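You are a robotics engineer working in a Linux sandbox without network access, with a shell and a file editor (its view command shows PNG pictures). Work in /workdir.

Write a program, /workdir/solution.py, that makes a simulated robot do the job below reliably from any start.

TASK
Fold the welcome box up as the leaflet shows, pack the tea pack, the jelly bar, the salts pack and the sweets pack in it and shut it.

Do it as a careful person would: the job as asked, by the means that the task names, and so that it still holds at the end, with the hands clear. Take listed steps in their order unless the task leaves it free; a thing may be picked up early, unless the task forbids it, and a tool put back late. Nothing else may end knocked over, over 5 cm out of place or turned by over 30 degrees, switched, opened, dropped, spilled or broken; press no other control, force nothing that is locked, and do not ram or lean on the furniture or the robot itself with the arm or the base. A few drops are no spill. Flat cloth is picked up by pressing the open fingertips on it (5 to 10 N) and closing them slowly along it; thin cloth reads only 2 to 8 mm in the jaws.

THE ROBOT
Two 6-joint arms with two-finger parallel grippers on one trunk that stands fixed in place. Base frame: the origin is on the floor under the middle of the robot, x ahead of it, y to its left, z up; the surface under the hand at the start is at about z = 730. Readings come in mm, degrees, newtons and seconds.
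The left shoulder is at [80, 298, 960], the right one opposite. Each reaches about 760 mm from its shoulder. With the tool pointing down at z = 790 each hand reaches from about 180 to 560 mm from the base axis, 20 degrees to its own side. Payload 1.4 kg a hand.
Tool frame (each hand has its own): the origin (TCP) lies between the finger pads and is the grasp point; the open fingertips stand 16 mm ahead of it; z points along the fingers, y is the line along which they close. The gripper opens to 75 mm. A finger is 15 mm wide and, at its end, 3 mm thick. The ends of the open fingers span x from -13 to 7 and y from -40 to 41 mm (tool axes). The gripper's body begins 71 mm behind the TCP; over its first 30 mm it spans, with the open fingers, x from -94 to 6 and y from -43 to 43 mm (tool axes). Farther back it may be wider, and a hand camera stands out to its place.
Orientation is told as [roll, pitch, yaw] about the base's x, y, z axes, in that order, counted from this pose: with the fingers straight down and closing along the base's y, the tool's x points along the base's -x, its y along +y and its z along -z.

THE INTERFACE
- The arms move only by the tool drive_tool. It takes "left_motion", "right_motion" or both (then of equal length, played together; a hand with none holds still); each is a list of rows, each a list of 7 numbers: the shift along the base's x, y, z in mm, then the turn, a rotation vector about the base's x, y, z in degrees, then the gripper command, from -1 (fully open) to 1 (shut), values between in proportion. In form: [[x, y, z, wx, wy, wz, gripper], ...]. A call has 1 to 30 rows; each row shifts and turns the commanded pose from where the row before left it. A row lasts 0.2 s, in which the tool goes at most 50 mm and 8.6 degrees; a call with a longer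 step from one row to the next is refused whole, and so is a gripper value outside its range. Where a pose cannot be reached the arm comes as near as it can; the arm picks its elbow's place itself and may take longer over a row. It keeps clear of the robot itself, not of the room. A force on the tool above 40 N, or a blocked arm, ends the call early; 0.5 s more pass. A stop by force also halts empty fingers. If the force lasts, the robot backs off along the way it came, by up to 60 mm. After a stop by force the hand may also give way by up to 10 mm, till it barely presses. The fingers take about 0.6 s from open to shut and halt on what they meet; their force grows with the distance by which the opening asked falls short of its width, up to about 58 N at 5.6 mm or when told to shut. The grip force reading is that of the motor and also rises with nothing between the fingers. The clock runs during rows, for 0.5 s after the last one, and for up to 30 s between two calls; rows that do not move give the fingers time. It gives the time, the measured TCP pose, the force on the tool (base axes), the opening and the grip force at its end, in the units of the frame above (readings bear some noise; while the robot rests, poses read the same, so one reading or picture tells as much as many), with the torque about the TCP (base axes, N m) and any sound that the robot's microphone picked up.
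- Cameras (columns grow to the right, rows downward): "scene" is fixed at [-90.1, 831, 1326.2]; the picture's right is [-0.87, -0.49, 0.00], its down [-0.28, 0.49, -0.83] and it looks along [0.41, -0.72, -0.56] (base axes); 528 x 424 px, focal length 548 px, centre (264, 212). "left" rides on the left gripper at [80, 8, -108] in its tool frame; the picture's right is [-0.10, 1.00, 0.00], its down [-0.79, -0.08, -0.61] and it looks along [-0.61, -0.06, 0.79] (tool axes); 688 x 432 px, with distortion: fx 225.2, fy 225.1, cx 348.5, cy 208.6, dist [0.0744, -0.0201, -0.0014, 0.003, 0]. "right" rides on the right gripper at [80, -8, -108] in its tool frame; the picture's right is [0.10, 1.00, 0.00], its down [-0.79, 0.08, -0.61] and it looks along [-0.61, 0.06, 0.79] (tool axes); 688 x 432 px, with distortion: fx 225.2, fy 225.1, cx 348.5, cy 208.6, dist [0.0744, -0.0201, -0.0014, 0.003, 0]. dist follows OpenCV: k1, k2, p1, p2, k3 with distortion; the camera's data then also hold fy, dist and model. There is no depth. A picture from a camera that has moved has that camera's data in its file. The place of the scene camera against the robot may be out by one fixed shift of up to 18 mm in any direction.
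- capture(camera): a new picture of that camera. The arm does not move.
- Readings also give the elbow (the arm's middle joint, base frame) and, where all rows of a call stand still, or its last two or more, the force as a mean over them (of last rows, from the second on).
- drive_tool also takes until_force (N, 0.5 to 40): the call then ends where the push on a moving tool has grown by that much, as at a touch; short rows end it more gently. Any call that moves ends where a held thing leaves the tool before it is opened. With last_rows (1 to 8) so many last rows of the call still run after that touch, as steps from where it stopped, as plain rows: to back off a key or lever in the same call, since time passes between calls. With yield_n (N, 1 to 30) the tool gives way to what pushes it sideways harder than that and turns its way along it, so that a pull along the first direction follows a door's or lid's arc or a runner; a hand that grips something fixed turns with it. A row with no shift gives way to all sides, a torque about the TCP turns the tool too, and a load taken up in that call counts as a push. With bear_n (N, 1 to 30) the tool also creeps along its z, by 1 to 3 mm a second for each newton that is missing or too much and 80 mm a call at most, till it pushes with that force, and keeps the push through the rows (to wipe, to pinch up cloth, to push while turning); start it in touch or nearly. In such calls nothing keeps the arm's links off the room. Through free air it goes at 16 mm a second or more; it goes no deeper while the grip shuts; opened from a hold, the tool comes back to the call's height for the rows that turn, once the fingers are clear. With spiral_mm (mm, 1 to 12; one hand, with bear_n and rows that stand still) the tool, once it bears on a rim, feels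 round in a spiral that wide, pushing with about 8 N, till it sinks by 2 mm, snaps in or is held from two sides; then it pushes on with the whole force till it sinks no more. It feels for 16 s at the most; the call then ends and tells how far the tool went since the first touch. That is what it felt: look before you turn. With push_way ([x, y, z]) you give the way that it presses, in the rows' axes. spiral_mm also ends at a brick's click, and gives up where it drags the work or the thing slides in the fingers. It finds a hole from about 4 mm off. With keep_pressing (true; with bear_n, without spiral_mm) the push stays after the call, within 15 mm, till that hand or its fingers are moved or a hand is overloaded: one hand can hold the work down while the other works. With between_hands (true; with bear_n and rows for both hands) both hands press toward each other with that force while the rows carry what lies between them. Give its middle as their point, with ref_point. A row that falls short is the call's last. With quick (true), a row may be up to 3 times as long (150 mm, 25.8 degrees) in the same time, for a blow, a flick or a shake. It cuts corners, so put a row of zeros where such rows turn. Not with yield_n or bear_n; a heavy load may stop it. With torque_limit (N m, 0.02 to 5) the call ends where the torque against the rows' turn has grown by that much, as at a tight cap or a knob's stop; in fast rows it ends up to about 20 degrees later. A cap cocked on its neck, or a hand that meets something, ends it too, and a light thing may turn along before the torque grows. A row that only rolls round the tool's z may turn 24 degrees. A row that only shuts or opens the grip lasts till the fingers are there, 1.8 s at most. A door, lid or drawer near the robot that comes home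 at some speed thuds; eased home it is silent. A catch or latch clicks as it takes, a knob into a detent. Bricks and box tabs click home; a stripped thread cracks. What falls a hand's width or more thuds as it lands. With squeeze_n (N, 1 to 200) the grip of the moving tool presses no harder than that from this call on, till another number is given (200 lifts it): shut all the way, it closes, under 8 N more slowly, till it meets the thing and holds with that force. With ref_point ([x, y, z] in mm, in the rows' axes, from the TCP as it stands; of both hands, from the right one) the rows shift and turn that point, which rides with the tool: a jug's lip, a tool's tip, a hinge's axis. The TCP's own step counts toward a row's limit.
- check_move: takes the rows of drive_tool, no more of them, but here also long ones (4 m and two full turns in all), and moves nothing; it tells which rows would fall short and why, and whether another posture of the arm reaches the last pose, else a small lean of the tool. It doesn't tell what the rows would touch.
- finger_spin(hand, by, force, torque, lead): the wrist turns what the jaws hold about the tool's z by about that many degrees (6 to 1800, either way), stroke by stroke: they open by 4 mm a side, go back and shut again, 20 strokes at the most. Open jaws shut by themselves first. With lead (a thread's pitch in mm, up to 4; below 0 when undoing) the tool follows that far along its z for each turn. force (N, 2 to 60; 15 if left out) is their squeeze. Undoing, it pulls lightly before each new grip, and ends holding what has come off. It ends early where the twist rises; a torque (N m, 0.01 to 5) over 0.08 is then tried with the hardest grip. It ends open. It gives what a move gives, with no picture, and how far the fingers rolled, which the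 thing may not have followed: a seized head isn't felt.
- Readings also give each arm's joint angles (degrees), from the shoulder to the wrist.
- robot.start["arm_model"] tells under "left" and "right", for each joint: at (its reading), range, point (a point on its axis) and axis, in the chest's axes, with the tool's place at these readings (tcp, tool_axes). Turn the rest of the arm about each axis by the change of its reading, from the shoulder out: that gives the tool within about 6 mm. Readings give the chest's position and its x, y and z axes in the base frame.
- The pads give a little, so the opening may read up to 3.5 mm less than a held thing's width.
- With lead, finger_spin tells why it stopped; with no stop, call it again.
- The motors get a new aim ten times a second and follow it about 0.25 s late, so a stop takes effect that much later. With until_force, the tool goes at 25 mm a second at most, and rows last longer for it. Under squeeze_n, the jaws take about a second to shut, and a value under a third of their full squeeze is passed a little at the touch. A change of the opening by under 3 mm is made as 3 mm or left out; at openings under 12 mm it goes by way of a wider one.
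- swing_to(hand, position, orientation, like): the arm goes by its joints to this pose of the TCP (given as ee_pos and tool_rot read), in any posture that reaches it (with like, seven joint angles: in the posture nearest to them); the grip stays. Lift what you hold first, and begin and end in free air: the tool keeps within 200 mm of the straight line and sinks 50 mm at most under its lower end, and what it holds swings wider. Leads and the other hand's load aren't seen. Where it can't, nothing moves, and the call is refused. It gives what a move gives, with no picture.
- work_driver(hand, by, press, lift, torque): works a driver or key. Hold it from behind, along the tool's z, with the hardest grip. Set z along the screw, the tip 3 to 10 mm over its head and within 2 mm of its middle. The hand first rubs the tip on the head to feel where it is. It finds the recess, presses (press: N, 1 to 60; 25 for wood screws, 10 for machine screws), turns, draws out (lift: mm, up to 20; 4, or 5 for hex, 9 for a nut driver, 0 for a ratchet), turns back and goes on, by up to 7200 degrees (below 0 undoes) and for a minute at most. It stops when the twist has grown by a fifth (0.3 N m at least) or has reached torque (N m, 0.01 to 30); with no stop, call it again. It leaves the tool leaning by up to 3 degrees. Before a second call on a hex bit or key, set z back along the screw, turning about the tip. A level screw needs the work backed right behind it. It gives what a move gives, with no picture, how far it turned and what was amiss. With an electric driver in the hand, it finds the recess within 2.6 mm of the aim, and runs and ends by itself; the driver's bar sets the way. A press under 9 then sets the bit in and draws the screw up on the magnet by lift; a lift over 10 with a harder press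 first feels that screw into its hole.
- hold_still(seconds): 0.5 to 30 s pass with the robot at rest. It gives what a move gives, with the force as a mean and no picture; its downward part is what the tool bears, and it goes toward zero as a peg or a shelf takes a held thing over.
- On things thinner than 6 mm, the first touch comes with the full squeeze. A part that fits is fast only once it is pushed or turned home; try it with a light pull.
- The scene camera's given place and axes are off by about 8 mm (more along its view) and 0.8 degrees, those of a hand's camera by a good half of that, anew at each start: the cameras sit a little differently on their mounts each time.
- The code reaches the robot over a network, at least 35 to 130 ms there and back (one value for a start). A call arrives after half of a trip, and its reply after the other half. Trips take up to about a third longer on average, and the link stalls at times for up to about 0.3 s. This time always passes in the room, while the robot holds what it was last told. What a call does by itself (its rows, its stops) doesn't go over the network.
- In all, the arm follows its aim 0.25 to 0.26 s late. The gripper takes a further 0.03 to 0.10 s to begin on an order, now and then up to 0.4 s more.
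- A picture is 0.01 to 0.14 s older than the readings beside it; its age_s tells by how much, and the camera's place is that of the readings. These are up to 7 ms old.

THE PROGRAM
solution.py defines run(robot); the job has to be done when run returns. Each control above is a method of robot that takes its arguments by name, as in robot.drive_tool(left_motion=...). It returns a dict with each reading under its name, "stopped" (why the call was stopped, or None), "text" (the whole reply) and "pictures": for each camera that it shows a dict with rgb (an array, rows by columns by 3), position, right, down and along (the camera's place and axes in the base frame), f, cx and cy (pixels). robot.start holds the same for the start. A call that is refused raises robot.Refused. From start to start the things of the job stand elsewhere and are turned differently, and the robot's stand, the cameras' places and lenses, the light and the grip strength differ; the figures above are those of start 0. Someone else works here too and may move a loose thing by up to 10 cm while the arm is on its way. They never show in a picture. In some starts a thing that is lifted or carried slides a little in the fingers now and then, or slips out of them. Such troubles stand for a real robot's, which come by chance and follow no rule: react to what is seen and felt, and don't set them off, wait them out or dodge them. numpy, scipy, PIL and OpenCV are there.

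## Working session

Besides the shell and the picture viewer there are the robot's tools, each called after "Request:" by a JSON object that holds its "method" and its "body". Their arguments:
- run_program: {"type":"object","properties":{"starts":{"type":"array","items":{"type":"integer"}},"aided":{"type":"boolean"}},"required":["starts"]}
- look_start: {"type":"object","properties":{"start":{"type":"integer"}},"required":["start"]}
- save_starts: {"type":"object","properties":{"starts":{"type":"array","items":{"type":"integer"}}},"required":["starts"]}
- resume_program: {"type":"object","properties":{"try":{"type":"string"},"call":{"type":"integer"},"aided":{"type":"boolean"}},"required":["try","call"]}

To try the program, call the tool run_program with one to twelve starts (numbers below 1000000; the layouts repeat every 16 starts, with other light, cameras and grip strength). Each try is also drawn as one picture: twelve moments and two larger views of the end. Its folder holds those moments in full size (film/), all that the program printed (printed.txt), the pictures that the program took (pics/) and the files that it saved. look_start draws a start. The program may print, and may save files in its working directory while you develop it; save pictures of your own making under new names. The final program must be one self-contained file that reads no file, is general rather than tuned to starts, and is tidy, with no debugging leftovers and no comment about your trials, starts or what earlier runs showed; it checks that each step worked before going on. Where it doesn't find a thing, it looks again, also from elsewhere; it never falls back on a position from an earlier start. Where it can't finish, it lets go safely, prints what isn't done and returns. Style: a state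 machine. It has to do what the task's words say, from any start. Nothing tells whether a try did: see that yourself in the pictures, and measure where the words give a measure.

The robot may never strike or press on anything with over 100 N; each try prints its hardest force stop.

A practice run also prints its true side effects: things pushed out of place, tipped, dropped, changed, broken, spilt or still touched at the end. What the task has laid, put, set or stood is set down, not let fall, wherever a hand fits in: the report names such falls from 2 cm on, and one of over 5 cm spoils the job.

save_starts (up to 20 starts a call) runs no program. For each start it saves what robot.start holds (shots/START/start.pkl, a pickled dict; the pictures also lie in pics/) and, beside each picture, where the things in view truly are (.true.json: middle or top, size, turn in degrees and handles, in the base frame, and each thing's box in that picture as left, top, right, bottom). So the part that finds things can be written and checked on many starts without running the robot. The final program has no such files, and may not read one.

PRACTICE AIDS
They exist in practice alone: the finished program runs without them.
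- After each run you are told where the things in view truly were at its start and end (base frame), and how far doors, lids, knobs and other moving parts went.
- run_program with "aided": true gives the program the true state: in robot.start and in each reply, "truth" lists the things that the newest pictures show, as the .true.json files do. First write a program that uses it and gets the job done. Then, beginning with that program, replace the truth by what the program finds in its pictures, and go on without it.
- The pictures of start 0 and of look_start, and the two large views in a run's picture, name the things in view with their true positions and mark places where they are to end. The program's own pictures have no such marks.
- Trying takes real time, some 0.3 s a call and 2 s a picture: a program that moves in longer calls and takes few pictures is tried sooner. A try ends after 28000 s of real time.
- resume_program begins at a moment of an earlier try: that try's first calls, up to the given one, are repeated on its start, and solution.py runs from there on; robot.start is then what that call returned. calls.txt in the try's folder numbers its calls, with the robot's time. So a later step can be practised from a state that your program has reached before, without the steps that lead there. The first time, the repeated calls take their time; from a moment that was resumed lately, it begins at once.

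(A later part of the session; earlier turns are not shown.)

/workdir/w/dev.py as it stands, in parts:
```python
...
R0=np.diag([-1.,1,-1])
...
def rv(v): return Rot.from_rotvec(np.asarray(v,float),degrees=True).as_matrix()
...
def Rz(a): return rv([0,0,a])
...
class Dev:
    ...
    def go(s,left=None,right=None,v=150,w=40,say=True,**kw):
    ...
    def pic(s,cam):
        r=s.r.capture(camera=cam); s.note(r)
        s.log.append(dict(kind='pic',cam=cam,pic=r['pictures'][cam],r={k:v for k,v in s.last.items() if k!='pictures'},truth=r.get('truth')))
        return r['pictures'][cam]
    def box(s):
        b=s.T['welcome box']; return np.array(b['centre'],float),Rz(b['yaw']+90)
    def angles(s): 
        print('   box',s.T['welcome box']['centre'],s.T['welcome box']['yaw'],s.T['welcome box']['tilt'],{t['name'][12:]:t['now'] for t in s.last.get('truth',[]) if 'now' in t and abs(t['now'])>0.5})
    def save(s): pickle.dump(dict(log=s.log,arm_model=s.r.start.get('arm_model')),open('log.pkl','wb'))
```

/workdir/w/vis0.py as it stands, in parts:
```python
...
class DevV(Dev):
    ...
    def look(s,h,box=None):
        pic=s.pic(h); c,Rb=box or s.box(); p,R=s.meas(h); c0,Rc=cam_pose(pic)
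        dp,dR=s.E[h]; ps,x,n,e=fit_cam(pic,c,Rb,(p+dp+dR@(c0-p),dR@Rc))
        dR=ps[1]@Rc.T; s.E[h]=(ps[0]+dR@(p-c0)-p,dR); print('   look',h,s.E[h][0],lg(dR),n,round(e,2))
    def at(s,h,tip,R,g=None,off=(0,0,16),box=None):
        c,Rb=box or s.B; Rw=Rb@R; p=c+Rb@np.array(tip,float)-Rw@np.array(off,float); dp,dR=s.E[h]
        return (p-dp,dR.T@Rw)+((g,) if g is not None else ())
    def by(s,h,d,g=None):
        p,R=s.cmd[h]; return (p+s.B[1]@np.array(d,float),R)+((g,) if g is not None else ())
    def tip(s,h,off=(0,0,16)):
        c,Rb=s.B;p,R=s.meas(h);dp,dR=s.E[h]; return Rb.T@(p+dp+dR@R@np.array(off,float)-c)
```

Request:
{"method": "run_program", "body": {"starts": [8], "aided": true}}

```text
start 8: the program ran to its end; ended at 29 s after 43 calls; force stops 0; side effects: welcome box is still touched; picture: runs/004_start8/film.png
truly, at the start (base frame, mm): welcome box middle [455.0, 49.0, 731.0], turned -90.0 degrees; tea pack middle [584.0, 331.0, 738.0], turned -26.0 degrees; welcome box inside top [459.0, 49.0, 732.0], turned -90.0 degrees; jelly bar middle [452.0, 388.0, 738.0], turned 179.0 degrees; salts pack middle [392.0, -210.0, 738.0], turned -132.0 degrees; sweets pack middle [604.0, -169.0, 738.0], turned -18.0 degrees; welcome box right front ear middle [372.0, -66.0, 731.0], turned to -0.0 degrees (shut 90.0, open 0.0); welcome box front wall middle [371.0, 50.0, 731.0], turned to 0.0 degrees (shut 90.0, open 0.0); welcome box right outer wall middle [455.0, -73.0, 731.0], turned to 0.0 degrees (shut 90.0, open 0.0); welcome box right wall top middle [455.0, -103.0, 731.0], turned to 0.0 degrees (shut 90.0, open 0.0); welcome box left front ear middle [372.0, 165.0, 731.0], turned to -0.0 degrees (shut 90.0, open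 0.0); welcome box right inner wall middle [455.0, -134.0, 731.0], turned to 0.0 degrees (shut 90.0, open 0.0); welcome box left wall top middle [455.0, 202.0, 731.0], turned to 0.0 degrees (shut 90.0, open 0.0); welcome box left outer wall middle [455.0, 171.0, 731.0], turned to -0.0 degrees (shut 90.0, open 0.0); welcome box left inner wall middle [455.0, 232.0, 731.0], turned to 0.0 degrees (shut 90.0, open 0.0); welcome box right back ear middle [538.0, -66.0, 731.0], turned to 0.0 degrees (shut 90.0, open 0.0)
truly, at the end (base frame, mm): welcome box middle [455.0, 49.0, 731.0], turned -90.0 degrees; tea pack middle [584.0, 331.0, 738.0], turned -26.0 degrees; welcome box inside top [459.0, 49.0, 732.0], turned -90.0 degrees; jelly bar middle [452.0, 388.0, 738.0], turned 179.0 degrees; salts pack middle [392.0, -210.0, 738.0], turned -132.0 degrees; sweets pack middle [604.0, -169.0, 738.0], turned -18.0 degrees; welcome box left wall top middle [456.0, 202.0, 731.0], turned to 1.1 degrees (shut 90.0, open 0.0); welcome box left inner wall middle [456.0, 233.0, 733.0], turned to 0.9 degrees (shut 90.0, open 0.0); welcome box left outer wall middle [456.0, 171.0, 731.0], turned to 0.4 degrees (shut 90.0, open 0.0); welcome box right outer wall middle [455.0, -73.0, 731.0], turned to 0.0 degrees (shut 90.0, open 0.0); welcome box front wall middle [371.0, 50.0, 731.0], turned to 0.1 degrees (shut 90.0, open 0.0); welcome box back wall middle [540.0, 49.0, 731.0], turned to 0.0 degrees (shut 90.0, open 0.0); welcome box left back ear middle [539.0, 165.0, 731.0], turned to 0.0 degrees (shut 90.0, open 0.0); welcome box left front ear middle [373.0, 165.0, 731.0], turned to -0.0 degrees (shut 90.0, open 0.0); welcome box right wall top middle [455.0, -103.0, 731.0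], turned to -0.0 degrees (shut 90.0, open 0.0); welcome box right front ear middle [372.0, -66.0, 731.0], turned to 0.0 degrees (shut 90.0, open 0.0)
truly, parts that move: welcome box right front ear turns from 90 (shut) to 0 (open) degrees: -0 at the start, -0 to -0 on the way, 0 at the end; welcome box front wall turns from 90 (shut) to 0 (open) degrees: 0 at the start, 0 to 0.1 on the way, 0.1 at the end; welcome box right outer wall turns from 90 (shut) to 0 (open) degrees: 0 at the start, 0 to 0 on the way, 0 at the end; welcome box right wall top turns from 90 (shut) to 0 (open) degrees: 0 at the start, 0 to 0 on the way, -0 at the end; welcome box left front ear turns from 90 (shut) to 0 (open) degrees: -0 at the start, -0 to -0 on the way, -0 at the end; welcome box right inner wall turns from 90 (shut) to 0 (open) degrees: 0 at the start, 0 to 0 on the way, 0 at the end; welcome box left wall top turns from 90 (shut) to 0 (open) degrees: 0 at the start, 0 to 1.1 on the way, 1.1 at the end; welcome box left outer wall turns from 90 (shut) to 0 (open) degrees: -0 at the start, -0 to 1.9 on the way, 0.4 at the end
.6  -0.8  -0.8] err [ 1.7 11.  12.7] [ 1.4 -0.2  0.5] F [0.  2.5 5.7] w 75.1 
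[  1.4 227.9   5.2]
   box [455.0, 49.0, 731.0] -90.0 0 {}
t=19.9 l p [461.1 244.6 753.6] rpy [-14.   -0.8  -0.8] err [ 1.7 14.5 12.3] [ 2.  -0.2  0.5] F [-0.6  3.4  7. ] w 75.1 
[  1.4 227.7   5.2]
   box [455.0, 49.0, 731.0] -90.0 0 {}
t=20.7 l p [460.9 243.8 753.2] rpy [-13.1  -0.8  -0.8] err [ 1.5 17.7 11.9] [ 2.9 -0.2  0.6] F [0.7 3.5 6.2] w 75.1 
[  1.2 227.2   5.3]
   box [455.0, 50.0, 731.0] -90.0 0 {}
t=21.4 l p [461.  243.3 752.6] rpy [-12.6  -0.8  -0.8] err [ 1.6 21.2 11.3] [ 3.4 -0.2  0.6] F [-0.6  4.2  6.9] w 75.1 
[  1.3 226.9   5. ]
   box [455.0, 50.0, 731.0] -90.0 0 {}
t=22.2 l p [460.9 242.5 752.3] rpy [-11.8  -0.8  -0.8] err [ 1.5 24.4 11. ] [ 4.2 -0.3  0.6] F [-1.1  6.2  6.8] w 75.1 
[  1.2 226.5   5.2]
   box [455.0, 50.0, 731.0] -90.0 0 {}
t=23.1 l p [461.  242.5 752.6] rpy [-11.8  -0.8  -0.8] err [ 1.6 25.4  7.3] [ 4.2 -0.3  0.6] F [0.2 4.  4.4] w 75.1 
[  1.3 226.5   5.5]
   box [455.0, 50.0, 731.0] -90.0 0 {}
t=23.9 l p [460.6 224.6 754.1] rpy [-13.8  -1.   -1.6] err [1.2 8.5 4.8] [ 2.2 -0.4 -0.2] F [0.3 1.3 2.9] w 75.1 
[  1.4 207.7   5.8]
   box [455.0, 49.0, 731.0] -90.0 0 {}
t=24.7 l p [460.6 224.4 754.8] rpy [-13.8  -1.   -1.5] err [1.2 9.3 1.5] [ 2.2 -0.4 -0.1] F [1.5 1.4 0. ] w 75.1 
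[  1.4 207.5   6.5]
   box [455.0, 49.0, 731.0] -90.0 0 {}
t=25.5 l p [460.4 224.4 754.7] rpy [-13.8  -0.9  -1.5] err [ 1.  10.3 -2.6] [ 2.2 -0.3 -0.2] F [-0.1  1.4 -0.6] w 75.1 
[  1.1 207.5   6.4]
   box [455.0, 49.0, 731.0] -90.0 0 {}
t=26.2 l p [460.3 224.3 755.6] rpy [-13.8  -0.9  -1.5] err [ 0.9 11.2 -5.7] [ 2.2 -0.3 -0.2] F [0.5 2.4 0.7] w 75.1 
[  1.  207.4   7.3]
   box [455.0, 49.0, 731.0] -90.0 0 {}
t=27.0 l p [460.5 224.  760.4] rpy [-13.8  -1.   -1.4] err [ 1.1 11.9 -4.9] [ 2.2 -0.4 -0. ] F [-0.2  2.6 -0.9] w 75.1 
[  1.2 207.1  12.1]
   box [455.0, 49.0, 731.0] -90.0 0 {'left inner wall': 0.8, 'left wall top': 0.9, 'left outer wall': 1.9}
t=27.8 l p [457.7 216.4 764.7] rpy [-15.1  -0.5  -1.4] err [-1.7  5.3 -4.6] [ 0.9  0.1 -0.1] F [ 1.7 -0.1 -1.1] w 75.1 
[ -1.8 199.   15.6]
   box [455.0, 49.0, 731.0] -90.0 0 {'left inner wall': 0.9, 'left wall top': 1.1}
t=28.6 l p [457.4 214.2 768.7] rpy [-15.3  -0.4  -1.3] err [-2.   4.1 -4.6] [0.7 0.2 0. ] F [-0.2  0.  -0.4] w 75.1 
[ -2.2 196.7  19.5]
   box [455.0, 49.0, 731.0] -90.0 0 {'left wall top': 1.1, 'left inner wall': 0.9}
   box [455.0, 49.0, 731.0] -90.0 0 {'left wall top': 1.1, 'left inner wall': 0.9}
```

```bash
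cd /workdir; head -62 runs/004_start8/printed.txt; cat > w/sheet.py <<'E'
import sys,glob,os
from PIL import Image,ImageDraw
# sheet.py run [cols] [scale] [filter...]: contact sheet of the pictures the program took
run=sorted(glob.glob(f'/workdir/runs/{sys.argv[1]}*'))[-1]; cols=int(sys.argv[2]); sc=float(sys.argv[3])
fs=sorted(glob.glob(run+'/pics/*.png'),key=lambda f:(int(os.path.basename(f).split('_')[0]),f))
sel=sys.argv[4:]
if sel and ':' in sel[0]:
    a,b=sel[0].split(':'); fs=fs[int(a) if a else None:int(b) if b else None]; sel=sel[1:]
if sel: fs=[f for f in fs if any(k in os.path.basename(f) for k in sel)]
W,H=int(688*sc),int(432*sc); m=Image.new('RGB',(W*cols,H*((len(fs)+cols-1)//cols)))
for i,f in enumerate(fs):
    im=Image.open(f).convert('RGB'); im=im.resize((int(im.width*sc),int(im.height*sc)),Image.LANCZOS); ImageDraw.Draw(im).text((3,3),os.path.basename(f)[:-4],fill=(255,255,0)); m.paste(im,((i%cols)*W,(i//cols)*H))
m.save('/workdir/w/t.png'); print(len(fs))
E
python3 w/sheet.py 004 3 0.8 -6:
```

```text
t=2.2 l p [451.1 249.8 888.8] rpy [-14.7  -0.3   0.1] err [-0.9  2.9  2.6] [ 0.3 -0.3  0.1] F [-0.6 -0.2 -0.2] w 75.1 
t=2.2 r p [448.9 -15.7 877.7] rpy [  0.1 -19.9  60.2] err [-3.4  0.   1.7] [-0.   0.1  0.2] F [-0.4 -0.7  0.3] w 0.0 
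   look left [-8.4 -2.6  7.6] [1.1 0.1 1.7] 296 0.32
   look right [ 0.5  2.9 -2.6] [-5.5 -2.9  6.1] 236 0.19
t=3.8 l p [461.1 249.2 781.7] rpy [-15.8  -0.1  -1.7] err [0.7 1.7 3.2] [ 0.3  0.  -0. ] F [ 0.3  0.1 -0.5] w 75.1 
t=3.8 r p [449.6   3.  781.7] rpy [  5.7 -23.2  51.9] err [-2.2  1.7  3.1] [ 0.1 -0.3  0.1] F [ 0.   0.  -0.7] w 0.0 
   look left [-7.4 -1.2  8.9] [1.  0.6 1.3] 217 0.41
   look right [ 1.2  0.4 -4.5] [-5.3 -3.2  5.9] 210 0.23
t=4.8 l p [461.1 248.7 764.6] rpy [-15.9  -1.   -1.4] err [1.7 2.6 2.3] [ 0.1 -0.4 -0.1] F [-0.6 -0.3  0.6] w 75.1 
t=4.8 r p [448.9   3.7 763. ] rpy [  6.  -22.4  51.8] err [-2.2 -0.1  0.5] [-0.2  0.1 -0.1] F [-1.3 -0.2  0.4] w 0.0 
t=5.6 r p [449.2   5.  760.7] rpy [  6.  -22.5  52. ] err [-1.9  1.2  1.2] [-0.1  0.   0.1] F [-1.  -1.4  0.2] w 0.0 
[ -1.9 -38.9  10.1]
t=6.4 r p [450.6   4.2 758.9] rpy [  5.9 -22.6  51.8] err [-0.5  0.4  2.4] [-0.1 -0.1 -0.2] F [0.2 0.  0.1] w 0.0 
[ -0.4 -39.6   8.4]
t=7.2 r p [451.    4.6 756. ] rpy [  5.9 -22.7  51.8] err [-0.1  0.8  2.5] [-0.  -0.2 -0.2] F [ 0.1  0.3 -0.7] w 0.0 
[  0.  -39.2   5.5]
t=8.0 r p [451.2   4.8 755.5] rpy [  5.9 -22.7  51.8] err [0.1 1.  5. ] [-0.  -0.2 -0.2] F [-1.7 -1.3  0.7] w 0.0 
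[  0.2 -39.    5. ]
t=8.7 r p [451.4   4.8 755.2] rpy [  5.9 -22.8  51.8] err [0.3 1.  7.7] [ 0.  -0.2 -0.2] F [-1.7 -0.5  2.1] w 0.0 
[  0.4 -39.    4.7]
t=9.5 r p [451.5   4.7 755.1] rpy [  6.  -22.8  51.8] err [ 0.4  0.9 10.6] [ 0.1 -0.2 -0.1] F [-0.8 -0.9  3.9] w 0.0 
[  0.5 -39.1   4.6]
t=10.3 r p [451.5   4.7 754.8] rpy [  6.  -22.8  51.8] err [ 0.4  0.9 13.3] [ 0.1 -0.2 -0.1] F [-1.5 -1.7  4. ] w 0.0 
[  0.5 -39.1   4.3]
t=11.1 r p [451.4   4.6 754.8] rpy [  6.  -22.8  51.7] err [ 0.3  0.8 16.3] [ 0.1 -0.2 -0.2] F [-2.4 -1.5  6.2] w 0.0 
[  0.4 -39.2   4.3]
   look right [ 1.8 -0.6 -3.5] [-5.2 -3.2  5.9] 208 0.24
[  1.  -40.1   5.3]
t=12.0 l p [461.9 248.4 762.8] rpy [-15.9  -1.2  -1.4] err [2.5 2.3 3.5] [ 0.1 -0.6 -0.1] F [ 0.  -0.3  0.5] w 75.1 
[  2.8 230.3  15.6]
t=12.7 l p [461.5 248.1 759.2] rpy [-15.9  -1.2  -1.4] err [2.1 2.  2.9] [ 0.1 -0.6 -0.1] F [-0.1 -0.2  0.6] w 75.1 
[  2.4 230.   12. ]
t=13.5 l p [460.4 247.8 755.5] rpy [-15.9  -0.9  -1.4] err [1.  1.7 2.2] [ 0.1 -0.3 -0.1] F [-0.1  0.2 -0.1] w 75.1 
[  1.2 229.7   8.3]
t=14.3 l p [460.6 248.3 755.3] rpy [-15.9  -1.   -1.3] err [1.2 2.2 5. ] [ 0.1 -0.4  0. ] F [-1.2 -0.5  1.6] w 75.1 
[  1.4 230.2   8.1]
t=15.1 l p [460.6 247.8 755.1] rpy [-15.9  -1.   -1.4] err [1.2 1.7 7.8] [ 0.1 -0.4 -0.1] F [-1.3  0.1  3.5] w 75.1 
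[  1.4 229.7   7.9]
t=15.9 l p [460.7 247.6 754.9] rpy [-15.9  -1.   -1.4] err [ 1.3  1.5 10.6] [ 0.1 -0.4 -0.1] F [-1.  0.  4.] w 75.1 
[  1.5 229.5   7.7]
t=16.7 l p [460.6 247.2 754.7] rpy [-15.9  -0.9  -1.4] err [ 1.2  1.1 13.4] [ 0.1 -0.3 -0.1] F [ 0.4 -0.4  6.7] w 74.9 
[  1.4 229.1   7.5]
   look left [-7.4 -0.8  6.7] [0.7 0.1 1.8] 149 0.22
[  1.3 229.4   5.2]
t=17.6 l p [460.8 246.3 754.9] rpy [-15.8  -0.9  -1.1] err [ 1.4  4.2 13.6] [ 0.2 -0.3  0.2] F [-0.2  2.   5.6] w 75.1 
[  1.3 228.6   5.5]
   box [455.0, 49.0, 731.0] -90.0 0 {}
t=18.3 l p [460.9 245.8 754.5] rpy [-15.4  -0.8  -0.8] err [ 1.5  7.7 13.2] [ 0.6 -0.2  0.5] F [-1.3  1.7  5.3] w 75.1 
[  1.2 228.3   5.3]
   box [455.0, 49.0, 731.0] -90.0 0 {}
t=19.1 l p [461.1 245.1 754. ] rpy [-14.6  -0.8  -0.8] err [ 1.7 11.  12.7] [ 1.4 -0.2  0.5] F [0.  2.5 5.7] w 75.1 
[  1.4 227.9   5.2]
   box [455.0, 49.0, 731.0] -90.0 0 {}
t=19.9 l p [461.1 244.6 753.6] rpy [-14.   -0.8  -0.8] err [ 1.7 14.5 12.3] [ 2.  -0.2  0.5] F [-0.6  3.4  7. ] w 75.1 
[  1.4 227.7   5.2]
   box [455.0, 49.0, 731.0] -90.0 0 {}
t=20.7 l p [460.9 243.8 753.2] rpy [-13.1  -0.8  -0.8] err [ 1.5 17.7 11.9] [ 2.9 -0.2  0.6] F [0.7 3.5 6.2] w 75.1 
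[  1.2 227.2   5.3]
   box [455.0, 50.0, 731.0] -90.0 0 {}
t=21.4 l p [461.  243.3 752.6] rpy [-12.6  -0.8  -0.8] err [ 1.6 21.2 11.3] [ 3.4 -0.2  0.6] F [-0.6  4.2  6.9] w 75.1 
[  1.3 226.9   5. ]
   box [455.0, 50.0, 731.0] -90.0 0 {}
6
```

View /workdir/w/t.png

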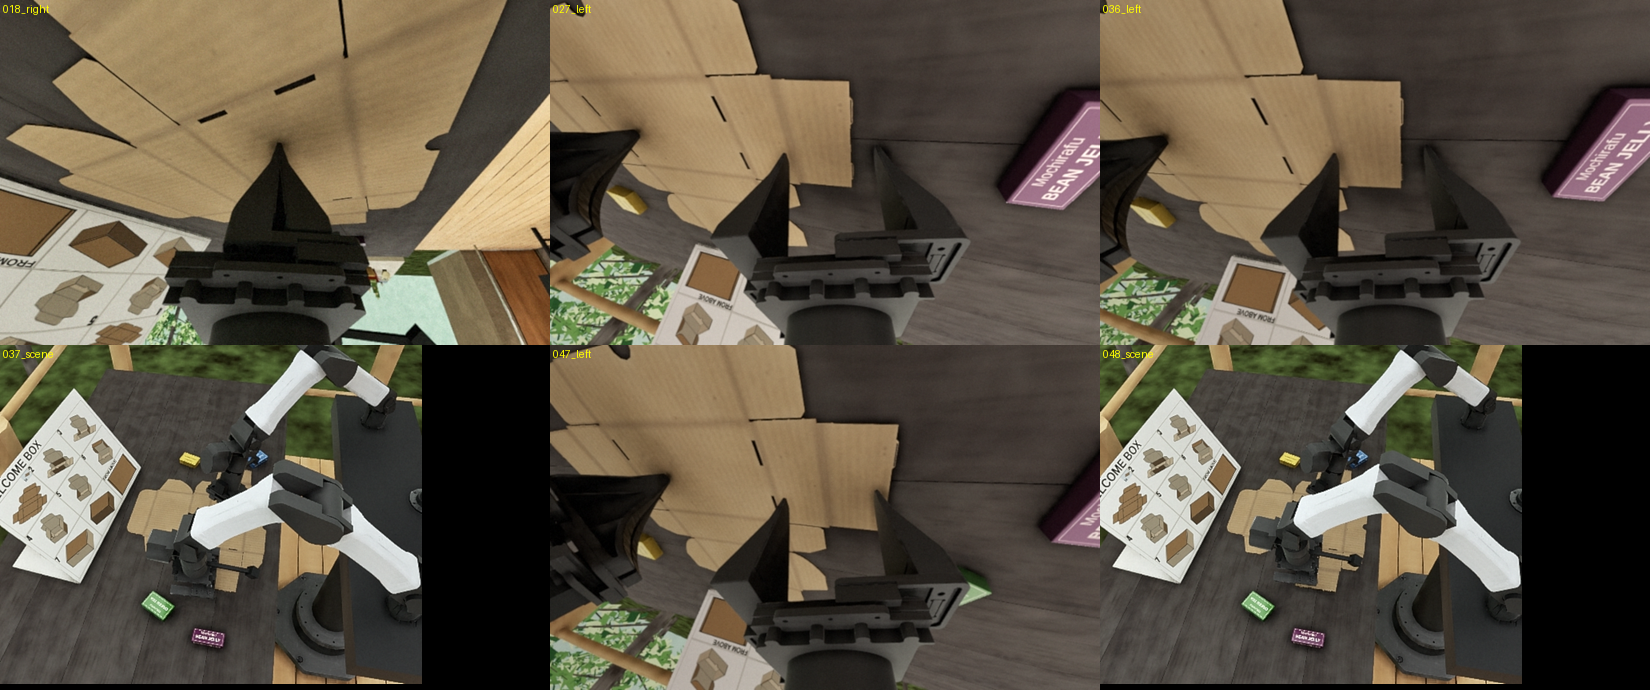

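```bash
cd /workdir; cat >> w/vis0.py <<'E'
def ori(yaw,lx=0,ly=0):
    """tool down, turned by yaw, its top leaning toward +x by lx and toward +y by ly"""
    return rv([-ly,lx,0])@Rz(yaw)@R0
def touch(d,h,extra=0,dist=30,f=3):
    r=d.go(**{h:[d.by(h,(0,0,-dist))]},until_force=f,v=25)
    if extra: d.go(**{h:[d.by(h,(0,0,-extra))]})
E
cat > solution.py <<'E'
import sys; sys.path.insert(0,'/workdir/w')
from vis0 import *
def run(robot):
    d=DevV(robot); d.B=d.box()
    RL=ori(-20,0,30); RR=ori(90,-15,-15); oR=(0,37.5,16)
    d.go(left=[d.at('left',(20,60,130),RL,1)],right=[d.at('right',(-125,-50,130),RR,-1,oR)],v=200)
    d.look('left'); d.look('right')
    d.go(left=[d.at('left',(20,50,20),RL,1)],right=[d.at('right',(-123,-50,20),RR,-1,oR)])
    d.look('left'); d.look('right')
    d.go(left=[d.at('left',(20,50,15),RL,1)],right=[d.at('right',(-123,-50,15),RR,-1,oR)])
    touch(d,'left'); print(d.tip('left'))
    d.go(left=[d.by('left',(0,0,-0.1))]); 
    d.go(left=[d.by('left',(0,0,-15))]); 
    touch(d,'right'); print(d.tip('right',oR))
    z=d.tip('right',oR)[2]
    d.go(right=[d.by('right',(0,0,0.1))]); 
    d.go(right=[d.by('right',(35,0,0))],v=60); print(d.tip('right',oR)); d.angles()
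    d.pic('right')
    for i in range(6):
        d.go(right=[d.by('right',(1,0,6))]); print(d.tip('right',oR)); d.angles()
    d.pic('right');d.pic('left');d.angles()
    for x,z in((-80,25),(-60,35),(-45,35),(-30,30),(-15,20)):
        d.go(right=[d.at('right',(x,-50,z),RR,-1,oR)],v=60); print(d.tip('right',oR)); d.angles()
        d.go(right=[d.at('right',(x-35,-50,z),RR,-1,oR)],v=60); print(d.tip('right',oR)); d.angles()
    d.pic('right');d.pic('left');d.pic('scene');d.angles()
    d.save()
E
```

```text
(no output)
```

Request:
{"method": "run_program", "body": {"starts": [0], "aided": true}}

```text
start 0: the program ran to its end; ended at 31 s after 35 calls; force stops 0; side effects: none; picture: runs/005_start0/film.png
truly, at the start (base frame, mm): welcome box middle [411.0, 125.0, 731.0], turned -92.0 degrees; tea pack middle [513.0, 364.0, 738.0], turned 137.0 degrees; welcome box inside top [415.0, 125.0, 732.0], turned -92.0 degrees; jelly bar middle [364.0, 502.0, 738.0], turned -44.0 degrees; salts pack middle [617.0, -112.0, 738.0], turned -129.0 degrees; sweets pack middle [275.0, -58.0, 738.0], turned 57.0 degrees; welcome box right front ear middle [323.0, 13.0, 731.0], turned to -0.0 degrees (shut 90.0, open 0.0); welcome box right wall top middle [405.0, -28.0, 731.0], turned to 0.0 degrees (shut 90.0, open 0.0); welcome box right outer wall middle [406.0, 3.0, 731.0], turned to 0.0 degrees (shut 90.0, open 0.0); welcome box right inner wall middle [403.0, -58.0, 731.0], turned to 0.0 degrees (shut 90.0, open 0.0); welcome box front wall middle [327.0, 128.0, 731.0], turned to 0.0 degrees (shut 90.0, open 0.0); welcome box left front ear middle [333.0, 244.0, 731.0], turned to -0.0 degrees (shut 90.0, open 0.0); welcome box left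 wall top middle [417.0, 277.0, 731.0], turned to 0.0 degrees (shut 90.0, open 0.0); welcome box left outer wall middle [416.0, 247.0, 731.0], turned to -0.0 degrees (shut 90.0, open 0.0); welcome box left inner wall middle [419.0, 308.0, 731.0], turned to 0.0 degrees (shut 90.0, open 0.0); welcome box right back ear middle [489.0, 6.0, 731.0], turned to 0.0 degrees (shut 90.0, open 0.0)
truly, at the end (base frame, mm): welcome box middle [418.0, 116.0, 731.0], turned -90.0 degrees; tea pack middle [513.0, 364.0, 738.0], turned 137.0 degrees; welcome box inside top [422.0, 116.0, 732.0], turned -90.0 degrees; jelly bar middle [364.0, 502.0, 738.0], turned -44.0 degrees; salts pack middle [617.0, -112.0, 738.0], turned -129.0 degrees; sweets pack middle [275.0, -58.0, 738.0], turned 57.0 degrees; welcome box left outer wall middle [418.0, 238.0, 731.0], turned to 0.0 degrees (shut 90.0, open 0.0); welcome box left back ear middle [501.0, 231.0, 731.0], turned to 0.0 degrees (shut 90.0, open 0.0); welcome box front wall middle [334.0, 116.0, 731.0], turned to -0.0 degrees (shut 90.0, open 0.0); welcome box right outer wall middle [418.0, -6.0, 731.0], turned to 0.0 degrees (shut 90.0, open 0.0); welcome box left wall top middle [418.0, 269.0, 731.0], turned to 0.0 degrees (shut 90.0, open 0.0); welcome box back wall middle [503.0, 116.0, 731.0], turned to 0.0 degrees (shut 90.0, open 0.0); welcome box right front ear middle [335.0, 0.0, 731.0], turned to 0.0 degrees (shut 90.0, open 0.0); welcome box left front ear middle [335.0, 231.0, 731.0], turned to 0.0 degrees (shut 90.0, open 0.0); welcome box right wall top middle [418.0, -37.0, 731.0], turned to 0.0 degrees (shut 90.0, open 0.0); welcome box left inner wall middle [418.0, 299.0, 731.0], turned to 0.0 degrees (shut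 90.0, open 0.0)
truly, parts that move: welcome box right front ear turns from 90 (shut) to 0 (open) degrees: -0 at the start, -0 to -0 on the way, 0 at the end; welcome box right wall top turns from 90 (shut) to 0 (open) degrees: 0 at the start, 0 to 0 on the way, 0 at the end; welcome box right outer wall turns from 90 (shut) to 0 (open) degrees: 0 at the start, 0 to 0 on the way, 0 at the end; welcome box right inner wall turns from 90 (shut) to 0 (open) degrees: 0 at the start, 0 to 0 on the way, 0 at the end; welcome box front wall turns from 90 (shut) to 0 (open) degrees: 0 at the start, 0 to 0 on the way, -0 at the end; welcome box left front ear turns from 90 (shut) to 0 (open) degrees: -0 at the start, -0 to -0 on the way, 0 at the end; welcome box left wall top turns from 90 (shut) to 0 (open) degrees: 0 at the start, 0 to 0 on the way, 0 at the end; welcome box left outer wall turns from 90 (shut) to 0 (open) degrees: -0 at the start, -0 to -0 on the way, 0 at the end
 [ 0.1  0.1 -0.1] w 75.0 
[-85.2 -51.6  19.6]
   box [418.0, 116.0, 731.0] -90.0 0 {}
t=15.5 r p [363.6  78.3 782.5] rpy [-15.1 -15.5  91.6] err [ 0.2 -1.7 -4.2] [-0.3  0.1 -0.2] F [-1.1 -1.7 -0.3] w 75.0 
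[-83.9 -51.7  24.8]
   box [418.0, 116.0, 731.0] -90.0 0 {}
t=16.3 r p [363.4  78.7 788. ] rpy [-15.1 -15.5  91.7] err [-1.  -1.3 -4.7] [-0.3  0.1 -0.1] F [0.2 1.  0. ] w 75.0 
[-84.1 -51.4  30.3]
   box [418.0, 116.0, 731.0] -90.0 0 {}
t=17.0 r p [365.1  79.3 794. ] rpy [-15.1 -15.5  91.7] err [-0.3 -0.7 -4.7] [-0.3  0.1 -0.1] F [-0.8  0.  -1.2] w 75.0 
[-82.4 -50.7  36.3]
   box [418.0, 116.0, 731.0] -90.0 0 {}
   box [418.0, 116.0, 731.0] -90.0 0 {}
t=18.1 r p [368.1  81.1 785.5] rpy [-15.5 -16.   91.8] err [0.6 1.1 2.7] [ 0.3 -0.1 -0.3] F [-0.4  0.8 -0.7] w 75.0 
[-79.3 -48.6  27.6]
   box [418.0, 116.0, 731.0] -90.0 0 {}
t=19.3 r p [332.5  80.3 781. ] rpy [-15.1 -15.5  92.3] err [ 0.  -0.9 -1.8] [-0.2  0.2  0.3] F [ 1.1  1.1 -0.3] w 75.0 
[-115.1  -51.2   23.3]
   box [418.0, 116.0, 731.0] -90.0 0 {}
t=20.9 r p [388.2  78.7 794.8] rpy [-15.7 -15.9  92.2] err [ 0.7 -0.6  2. ] [ 0.2 -0.3  0.1] F [ 0.4 -0.2 -0.3] w 75.0 
[-59.1 -50.5  36.8]
   box [418.0, 116.0, 731.0] -90.0 0 {}
t=22.1 r p [351.8  79.7 791. ] rpy [-15.1 -15.5  92.2] err [-0.7 -0.8 -1.8] [-0.2  0.2  0.2] F [ 0.6  2.5 -0.4] w 75.0 
[-95.8 -51.1  33.3]
   box [418.0, 116.0, 731.0] -90.0 0 {}
t=23.7 r p [401.6  78.1 796.5] rpy [-15.7 -15.9  92.2] err [-0.9 -0.7  3.7] [ 0.2 -0.3  0.1] F [-1.7 -0.8  0.2] w 75.0 
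[-45.7 -50.7  38.5]
   box [418.0, 116.0, 731.0] -90.0 0 {}
t=25.0 r p [366.   78.9 792.3] rpy [-15.1 -15.5  92.2] err [-1.5 -1.1 -0.5] [-0.2  0.2  0.2] F [ 0.6  1.3 -0.5] w 75.0 
[-81.6 -51.4  34.6]
   box [418.0, 116.0, 731.0] -90.0 0 {}
t=26.6 r p [416.2  78.6 790.3] rpy [-15.8 -15.8  92.1] err [-1.2  0.3  2.5] [ 0.1 -0.4 -0.1] F [-0.2 -0.9 -0.1] w 75.0 
[-31.1 -49.6  32.2]
   box [418.0, 116.0, 731.0] -90.0 0 {}
t=27.8 r p [381.3  78.5 785.2] rpy [-15.1 -15.5  92.1] err [-1.2 -1.  -2.6] [-0.2  0.2  0.1] F [1.1 1.4 0. ] w 75.0 
[-66.2 -51.2  27.5]
   box [418.0, 116.0, 731.0] -90.0 0 {}
t=29.4 r p [430.8  78.1 779.6] rpy [-15.7 -15.8  92.1] err [-1.6  0.4  1.8] [ 0.1 -0.3 -0. ] F [-0.9 -2.8  0.4] w 75.0 
[-16.5 -49.6  21.6]
   box [418.0, 116.0, 731.0] -90.0 0 {}
t=30.5 r p [396.   77.8 773.9] rpy [-15.1 -15.4  92.1] err [-1.5 -1.2 -3.9] [-0.3  0.2  0.1] F [ 0.5  1.9 -0.7] w 75.0 
[-51.5 -51.4  16.2]
   box [418.0, 116.0, 731.0] -90.0 0 {}
   box [418.0, 116.0, 731.0] -90.0 0 {}
```

```bash
cd /workdir; r=$(ls -d runs/* | tail -1); head -32 $r/printed.txt; python3 w/sheet.py $(basename $r) 3 0.8 -6:
```

```text
t=3.0 l p [434.6 193.6 875.8] rpy [-28.1  -9.7 -19.6] err [1.2 1.3 0.9] [ 0.4  0.  -0. ] F [-1.4  0.1  0.7] w 0.0 
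t=3.0 r p [318.1  73.7 885.3] rpy [-15.7 -14.9  89.8] err [ 1.8  0.8 -0.2] [ 0.1 -0.3 -0.3] F [-0.1  0.6  1.1] w 75.0 
   look left [-1.5 -3.9 -4.8] [ 4.6 -2.4 -4.4] 221 0.31
   look right [-6.1 -6.3 -3.4] [-1.  -0.2 -2.1] 220 0.15
t=4.6 l p [435.1 187.2 772.4] rpy [-33.4  -9.1 -14.5] err [0.6 1.  2.8] [ 0.2 -0.3 -0.2] F [-1.2  0.6  0.5] w 0.0 
t=4.6 r p [325.3  80.1 780.5] rpy [-15.4 -16.   91.7] err [0.9 1.  1.6] [ 0.2 -0.2 -0.5] F [-0.3 -1.  -0.4] w 75.0 
   look left [-2.4 -2.9 -6.7] [ 4.2 -2.6 -4.3] 172 0.32
   look right [-6.2 -8.7 -2.3] [-0.9 -0.  -2. ] 149 0.09
t=5.6 l p [434.4 185.8 768.2] rpy [-33.4  -8.6 -14.6] err [-1.1  0.7  1.6] [-0.   0.  -0.2] F [-0.5 -0.4  0. ] w 0.0 
t=5.6 r p [324.3  81.1 773.6] rpy [-15.2 -15.7  91.8] err [-0.2 -0.4  0.8] [-0.   0.2 -0.2] F [0.1 0.  0.4] w 75.0 
t=7.2 l p [434.6 185.5 754.9] rpy [-33.5  -8.3 -14.5] err [0. 0. 0.] [0. 0. 0.] F [-0.6 -0.6 -0.3] w 0.0 stopped in row 5 (left hand): the force on the tool changed by as much as was asked; the commanded pose now lies on the row's line, as far along as the tool got
[19.  50.3  3.3]
t=8.0 l p [435.1 185.5 755. ] rpy [-33.5  -8.4 -14.5] err [0.5 0.  0.2] [-0.  -0.1 -0. ] F [ 0.3 -0.2  0.2] w 0.0 
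t=8.8 l p [435.7 184.5 753.5] rpy [-33.6  -8.1 -14.1] err [ 1.1 -1.  13.7] [-0.   0.2  0.4] F [-0.1  2.9  6.4] w 0.0 
t=10.3 r p [324.4  81.4 762.6] rpy [-15.2 -15.8  91.8] err [0. 0. 0.] [0. 0. 0.] F [ 0.7 -0.1  0.2] w 75.0 stopped in row 5 (right hand): the force on the tool changed by as much as was asked; the commanded pose now lies on the row's line, as far along as the tool got
[-123.1  -50.     4.8]
t=11.1 r p [324.6  81.6 762.8] rpy [-15.3 -15.8  91.8] err [0.2 0.2 0.1] [ 0.  -0.1 -0. ] F [1.4 0.2 0.6] w 75.0 
t=12.3 r p [360.2  78.5 763.9] rpy [-15.4 -16.1  91.7] err [ 0.8 -1.7  1.2] [ 0.3 -0.2 -0.2] F [-1.1 -0.7  0.3] w 75.0 
[-87.2 -51.4   6.1]
   box [418.0, 116.0, 731.0] -90.0 0 {}
t=13.2 r p [361.   77.7 766.3] rpy [-15.2 -15.7  91.7] err [ 0.6 -2.4 -2.4] [-0.1 -0.  -0.1] F [-0.3 -0.3  0.1] w 75.0 
[-86.4 -52.4   8.5]
   box [418.0, 116.0, 731.0] -90.0 0 {}
t=14.0 r p [361.5  77.4 769.7] rpy [-15.1 -15.5  91.6] err [ 0.1 -2.7 -5. ] [-0.3  0.1 -0.2] F [-0.6 -0.1 -0.3] w 75.0 
[-85.9 -52.7  12. ]
   box [418.0, 116.0, 731.0] -90.0 0 {}
t=14.7 r p [362.3  78.5 777.3] rpy [-15.1 -15.6  91.7] err [-0.1 -1.6 -3.4] [-0.2  0.1 -0.1] F [ 0.1  0.1 -0.1] w 75.0 
[-85.2 -51.6  19.6]
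   box [418.0, 116.0, 731.0] -90.0 0 {}
t=15.5 r p [363.6  78.3 782.5] rpy [-15.1 -15.5  91.6] err [ 0.2 -1.7 -4.2] [-0.3  0.1 -0.2] F [-1.1 -1.7 -0.3] w 75.0 
[-83.9 -51.7  24.8]
   box [418.0, 116.0, 731.0] -90.0 0 {}
6
```

View /workdir/w/t.png

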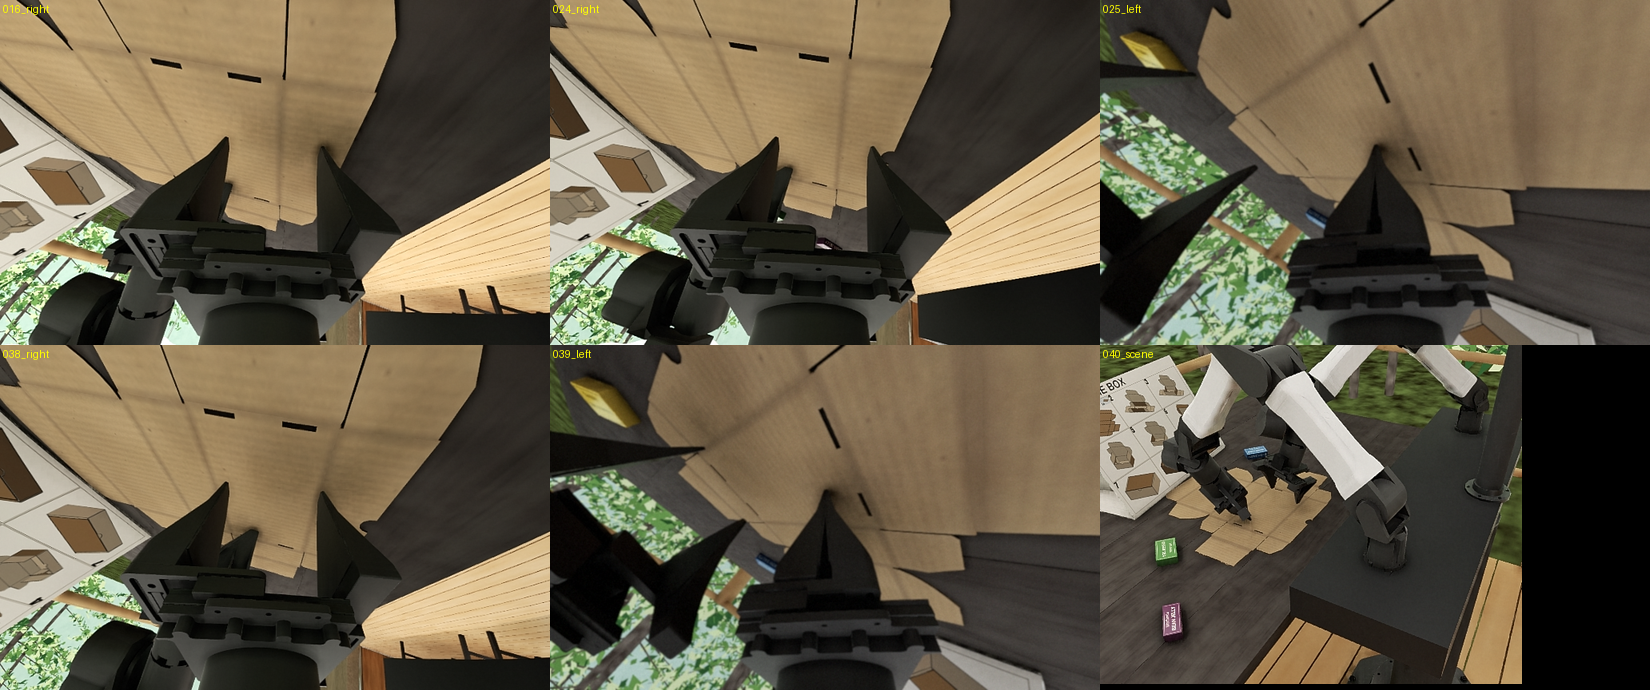

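```bash
cd /workdir; cat >> w/dev.py <<'E'
import builtins
def quiet():
    f=open('out.txt','w',buffering=1); p=builtins.print
    builtins.print=lambda *a,**k: p(*a,**{**k,'file':f})
E
cat > solution.py <<'E'
import sys; sys.path.insert(0,'/workdir/w')
from vis0 import *
def run(robot):
    quiet(); d=DevV(robot); d.B=d.box()
    RL=ori(-20,0,20); RR=ori(90,-15,-15); oR=(0,37.5,16)
    d.go(left=[d.at('left',(30,70,130),RL,1)],right=[d.at('right',(-125,-50,130),RR,-1,oR)],v=200)
    d.look('left'); d.look('right')
    d.go(left=[d.at('left',(30,70,15),RL,1)],right=[d.at('right',(-123,-50,30),RR,-1,oR)])
    touch(d,'left',22); print(d.tip('left')); d.B=d.box(); d.look('right')
    d.go(right=[d.at('right',(-123,-50,15),RR,-1,oR)])
    touch(d,'right',5); print(d.tip('right',oR))
    for i in range(4):
        d.go(right=[d.by('right',(10,0,0))],v=60); print(d.tip('right',oR)); d.angles()
    d.pic('right')
    for i in range(6):
        d.go(right=[d.by('right',(1,0,6))]); print(d.tip('right',oR)); d.angles()
    d.pic('right');d.pic('left');d.angles()
    for x,z in((-80,25),(-60,35),(-45,35),(-30,30),(-15,20)):
        d.go(right=[d.at('right',(x,-50,z),RR,-1,oR)],v=60); print(d.tip('right',oR)); d.angles()
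        d.go(right=[d.at('right',(x-35,-50,z),RR,-1,oR)],v=60); print(d.tip('right',oR)); d.angles()
    d.pic('right');d.pic('left');d.pic('scene');d.angles()
    d.save()
E
```

```text
(no output)
```

Request:
{"method": "run_program", "body": {"starts": [0], "aided": true}}

```text
start 0: the program ran to its end; ended at 32 s after 36 calls; force stops 0; side effects: none; picture: runs/006_start0/film.png
truly, at the start (base frame, mm): welcome box middle [411.0, 125.0, 731.0], turned -92.0 degrees; tea pack middle [513.0, 364.0, 738.0], turned 137.0 degrees; welcome box inside top [415.0, 125.0, 732.0], turned -92.0 degrees; jelly bar middle [364.0, 502.0, 738.0], turned -44.0 degrees; salts pack middle [617.0, -112.0, 738.0], turned -129.0 degrees; sweets pack middle [275.0, -58.0, 738.0], turned 57.0 degrees; welcome box right front ear middle [323.0, 13.0, 731.0], turned to -0.0 degrees (shut 90.0, open 0.0); welcome box right wall top middle [405.0, -28.0, 731.0], turned to 0.0 degrees (shut 90.0, open 0.0); welcome box right outer wall middle [406.0, 3.0, 731.0], turned to 0.0 degrees (shut 90.0, open 0.0); welcome box right inner wall middle [403.0, -58.0, 731.0], turned to 0.0 degrees (shut 90.0, open 0.0); welcome box front wall middle [327.0, 128.0, 731.0], turned to 0.0 degrees (shut 90.0, open 0.0); welcome box left front ear middle [333.0, 244.0, 731.0], turned to -0.0 degrees (shut 90.0, open 0.0); welcome box left wall top middle [417.0, 277.0, 731.0], turned to 0.0 degrees (shut 90.0, open 0.0); welcome box left outer wall middle [416.0, 247.0, 731.0], turned to -0.0 degrees (shut 90.0, open 0.0); welcome box left inner wall middle [419.0, 308.0, 731.0], turned to 0.0 degrees (shut 90.0, open 0.0); welcome box right back ear middle [489.0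, 6.0, 731.0], turned to 0.0 degrees (shut 90.0, open 0.0)
truly, at the end (base frame, mm): welcome box middle [427.0, 88.0, 731.0], turned -84.0 degrees; tea pack middle [513.0, 364.0, 738.0], turned 137.0 degrees; welcome box inside top [431.0, 88.0, 732.0], turned -84.0 degrees; jelly bar middle [364.0, 502.0, 738.0], turned -44.0 degrees; salts pack middle [617.0, -112.0, 738.0], turned -129.0 degrees; sweets pack middle [275.0, -58.0, 738.0], turned 57.0 degrees; welcome box left outer wall middle [414.0, 209.0, 731.0], turned to 0.0 degrees (shut 90.0, open 0.0); welcome box left wall top middle [411.0, 239.0, 731.0], turned to 0.0 degrees (shut 90.0, open 0.0); welcome box left back ear middle [497.0, 211.0, 731.0], turned to 0.0 degrees (shut 90.0, open 0.0); welcome box front wall middle [344.0, 78.0, 731.0], turned to -0.0 degrees (shut 90.0, open 0.0); welcome box left inner wall middle [407.0, 270.0, 731.0], turned to 0.0 degrees (shut 90.0, open 0.0); welcome box left front ear middle [332.0, 193.0, 731.0], turned to 0.0 degrees (shut 90.0, open 0.0); welcome box right front ear middle [358.0, -36.0, 731.0], turned to 0.0 degrees (shut 90.0, open 0.0); welcome box right outer wall middle [441.0, -34.0, 731.0], turned to 0.0 degrees (shut 90.0, open 0.0); welcome box back wall middle [511.0, 97.0, 731.0], turned to -0.0 degrees (shut 90.0, open 0.0); welcome box left lid wing middle [584.0, 212.0, 731.0], turned to 0.0 degrees (shut 90.0, open 0.0)
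truly, parts that move: welcome box right front ear turns from 90 (shut) to 0 (open) degrees: -0 at the start, -0 to -0 on the way, 0 at the end; welcome box right wall top turns from 90 (shut) to 0 (open) degrees: 0 at the start, 0 to 0 on the way, -0 at the end; welcome box right outer wall turns from 90 (shut) to 0 (open) degrees: 0 at the start, 0 to 0 on the way, 0 at the end; welcome box right inner wall turns from 90 (shut) to 0 (open) degrees: 0 at the start, 0 to 0 on the way, 0 at the end; welcome box front wall turns from 90 (shut) to 0 (open) degrees: 0 at the start, 0 to 0 on the way, -0 at the end; welcome box left front ear turns from 90 (shut) to 0 (open) degrees: -0 at the start, -0 to -0 on the way, 0 at the end; welcome box left wall top turns from 90 (shut) to 0 (open) degrees: 0 at the start, 0 to 0 on the way, 0 at the end; welcome box left outer wall turns from 90 (shut) to 0 (open) degrees: -0 at the start, -0 to 0.1 on the way, 0 at the end
```

```bash
cd /workdir; r=$(ls -d runs/* | tail -1); cut -c1-150 $r/out.txt | sed 's/rpy \[[^]]*\]//' | tail -n +7; python3 w/sheet.py $(basename $r) 3 0.7 -6:
```

```text
t=6.2 l p [444.2 201.6 753.2]  err [0. 0. 0.] [0. 0. 0.] F [-0.1  0.   0.5] w 0.0 stopped in row 5 (left hand): the force on th
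t=6.9 l p [444.  201.2 751.5]  err [-0.2 -0.4 20.3] [-0.6  0.1  0.1] F [-2.2  1.7  8.9] w 0.0 
[29.8 69.4  4. ]
   look right [-5.8 -9.1 -2.5] [-0.9  0.  -2.1] 154 0.11
t=7.8 r p [324.7  82.7 777. ]  err [0.6 0.8 4. ] [ 0.4 -0.2 -0.1] F [-0.5 -1.   0.7] w 75.0 
t=9.4 r p [326.1  83.2 762.8]  err [0. 0. 0.] [0. 0. 0.] F [ 0.8 -0.1  1.3] w 75.0 stopped in row 5 (right hand): the force on 
t=10.2 r p [325.8  83.3 762.5]  err [-0.3  0.1  4.7] [0. 0. 0.] F [-0.8 -0.5  4.5] w 75.0 
[-121.2  -48.2    4.4]
t=10.9 r p [327.4  82.7 761.4]  err [-8.7 -0.2  3.6] [-0.3  0.7  0.3] F [-2.4 -1.6  3.1] w 75.0 
[-119.9  -49.1    3.7]
   box [411.0, 125.0, 731.0] -92.0 0 {}
t=11.7 r p [336.   81.6 761.5]  err [-10.1  -0.9   3.7] [-0.2  1.4  0.4] F [-1.4 -0.8  0.1] w 75.0 
[-111.6  -49.9    4.2]
   box [416.0, 125.0, 731.0] -92.0 0 {}
t=12.5 r p [347.3  82.8 761.5]  err [-8.8  0.6  3.7] [0.1 1.1 0.4] F [-2.5 -0.8  0.8] w 75.0 
[-100.2  -48.2    4. ]
   box [424.0, 95.0, 731.0] -85.0 0 {}
t=13.2 r p [354.3  82.3 761.1]  err [-11.8   0.5   3.3] [-0.2  1.5  0.5] F [-0.9 -0.4  0.8] w 75.0 
[-93.4 -48.6   3.9]
   box [425.0, 94.0, 731.0] -85.0 0 {}
t=14.1 r p [360.6  82.4 762.9]  err [-6.5  0.6 -0.9] [-0.1  0.9  0.3] F [-2.  -0.6 -0.9] w 75.0 
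[-86.8 -48.1   5.3]
   box [427.0, 88.0, 731.0] -84.0 0 {}
t=14.9 r p [364.1  82.5 766.4]  err [-4.   0.8 -3.4] [-0.2  0.5  0. ] F [ 0.8  1.3 -0.8] w 75.0 
[-83.1 -47.8   8.6]
   box [427.0, 88.0, 731.0] -84.0 0 {}
t=15.6 r p [365.   81.2 770.7]  err [-4.1 -0.5 -5.1] [-0.5  0.6  0.2] F [-0.8  0.   0.5] w 75.0 
[-82.2 -49.3  12.9]
   box [427.0, 88.0, 731.0] -84.0 0 {}
t=16.4 r p [366.2  82.  776.7]  err [-3.9  0.3 -5.1] [-0.4  0.4  0.1] F [-0.7  0.1 -0.6] w 75.0 
[-81.  -48.4  18.8]
   box [427.0, 88.0, 731.0] -84.0 0 {}
t=17.2 r p [367.6  81.5 783. ]  err [-3.5 -0.1 -4.8] [-0.4  0.4  0.1] F [-0.3  0.9 -0.8] w 75.0 
[-79.6 -48.8  25.1]
   box [427.0, 88.0, 731.0] -84.0 0 {}
t=17.9 r p [369.1  82.1 789.3]  err [-3.   0.5 -4.5] [-0.4  0.3  0.2] F [ 0.9  0.7 -0.9] w 75.0 
[-78.  -48.2  31.4]
   box [427.0, 88.0, 731.0] -84.0 0 {}
   box [427.0, 88.0, 731.0] -84.0 0 {}
t=18.8 r p [367.   82.5 785. ]  err [-0.1  2.1  2. ] [ 0.1 -0.3 -0.1] F [-0.6 -0.6  0.8] w 75.0 
[-80.  -47.9  26.8]
   box [427.0, 88.0, 731.0] -84.0 0 {}
t=20.0 r p [331.3  80.  779.7]  err [-0.8 -1.7 -3.3] [-0.5  0.  -0.1] F [ 0.5  1.3 -0.7] w 75.0 
[-115.7  -51.9   21.7]
   box [427.0, 88.0, 731.0] -84.0 0 {}
t=21.7 r p [385.2  79.9 795.5]  err [-1.9  0.2  2.5] [-0.1 -0.5 -0.2] F [-1.1 -1.7  0.3] w 75.0 
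[-61.6 -49.8  37.2]
   box [427.0, 88.0, 731.0] -84.0 0 {}
t=22.8 r p [350.5  79.4 790.6]  err [-1.6 -1.6 -2.4] [-0.6  0.  -0.1] F [1.4 0.3 0.8] w 75.0 
[-96.5 -51.8  32.6]
   box [427.0, 88.0, 731.0] -84.0 0 {}
t=24.4 r p [400.1  80.2 793.6]  err [-1.9  1.   0.6] [-0.2 -0.4 -0.2] F [-0.8 -0.9 -0.5] w 75.0 
[-46.8 -49.1  35.4]
   box [427.0, 88.0, 731.0] -84.0 0 {}
t=25.6 r p [365.4  80.4 788.8]  err [-1.7 -0.  -4.2] [-0.5  0.  -0.1] F [ 0.8  0.5 -0.8] w 75.0 
[-81.7 -50.3  30.8]
   box [427.0, 88.0, 731.0] -84.0 0 {}
t=27.2 r p [415.1  78.3 789.9]  err [-1.9 -0.4  1.9] [-0.2 -0.4 -0.2] F [-1.3 -2.   0.5] w 75.0 
[-31.7 -50.4  31.7]
   box [427.0, 88.0, 731.0] -84.0 0 {}
t=28.5 r p [380.4  78.9 784.9]  err [-1.7 -1.  -3.1] [-0.5  0.1 -0.1] F [1.6 1.9 0. ] w 75.0 
[-66.7 -51.2  26.9]
   box [427.0, 88.0, 731.0] -84.0 0 {}
t=30.1 r p [430.1  79.2 778.9]  err [-1.9  1.   0.9] [-0.2 -0.5 -0.2] F [-0.7 -1.8  0.5] w 75.0 
[-16.7 -49.   20.6]
   box [427.0, 88.0, 731.0] -84.0 0 {}
t=31.3 r p [395.8  78.7 774.2]  err [-1.2 -0.7 -3.8] [-0.5  0.  -0.1] F [-0.2  1.2 -0.9] w 75.0 
[-51.2 -50.9  16.2]
   box [427.0, 88.0, 731.0] -84.0 0 {}
   box [427.0, 88.0, 731.0] -84.0 0 {}
6
```

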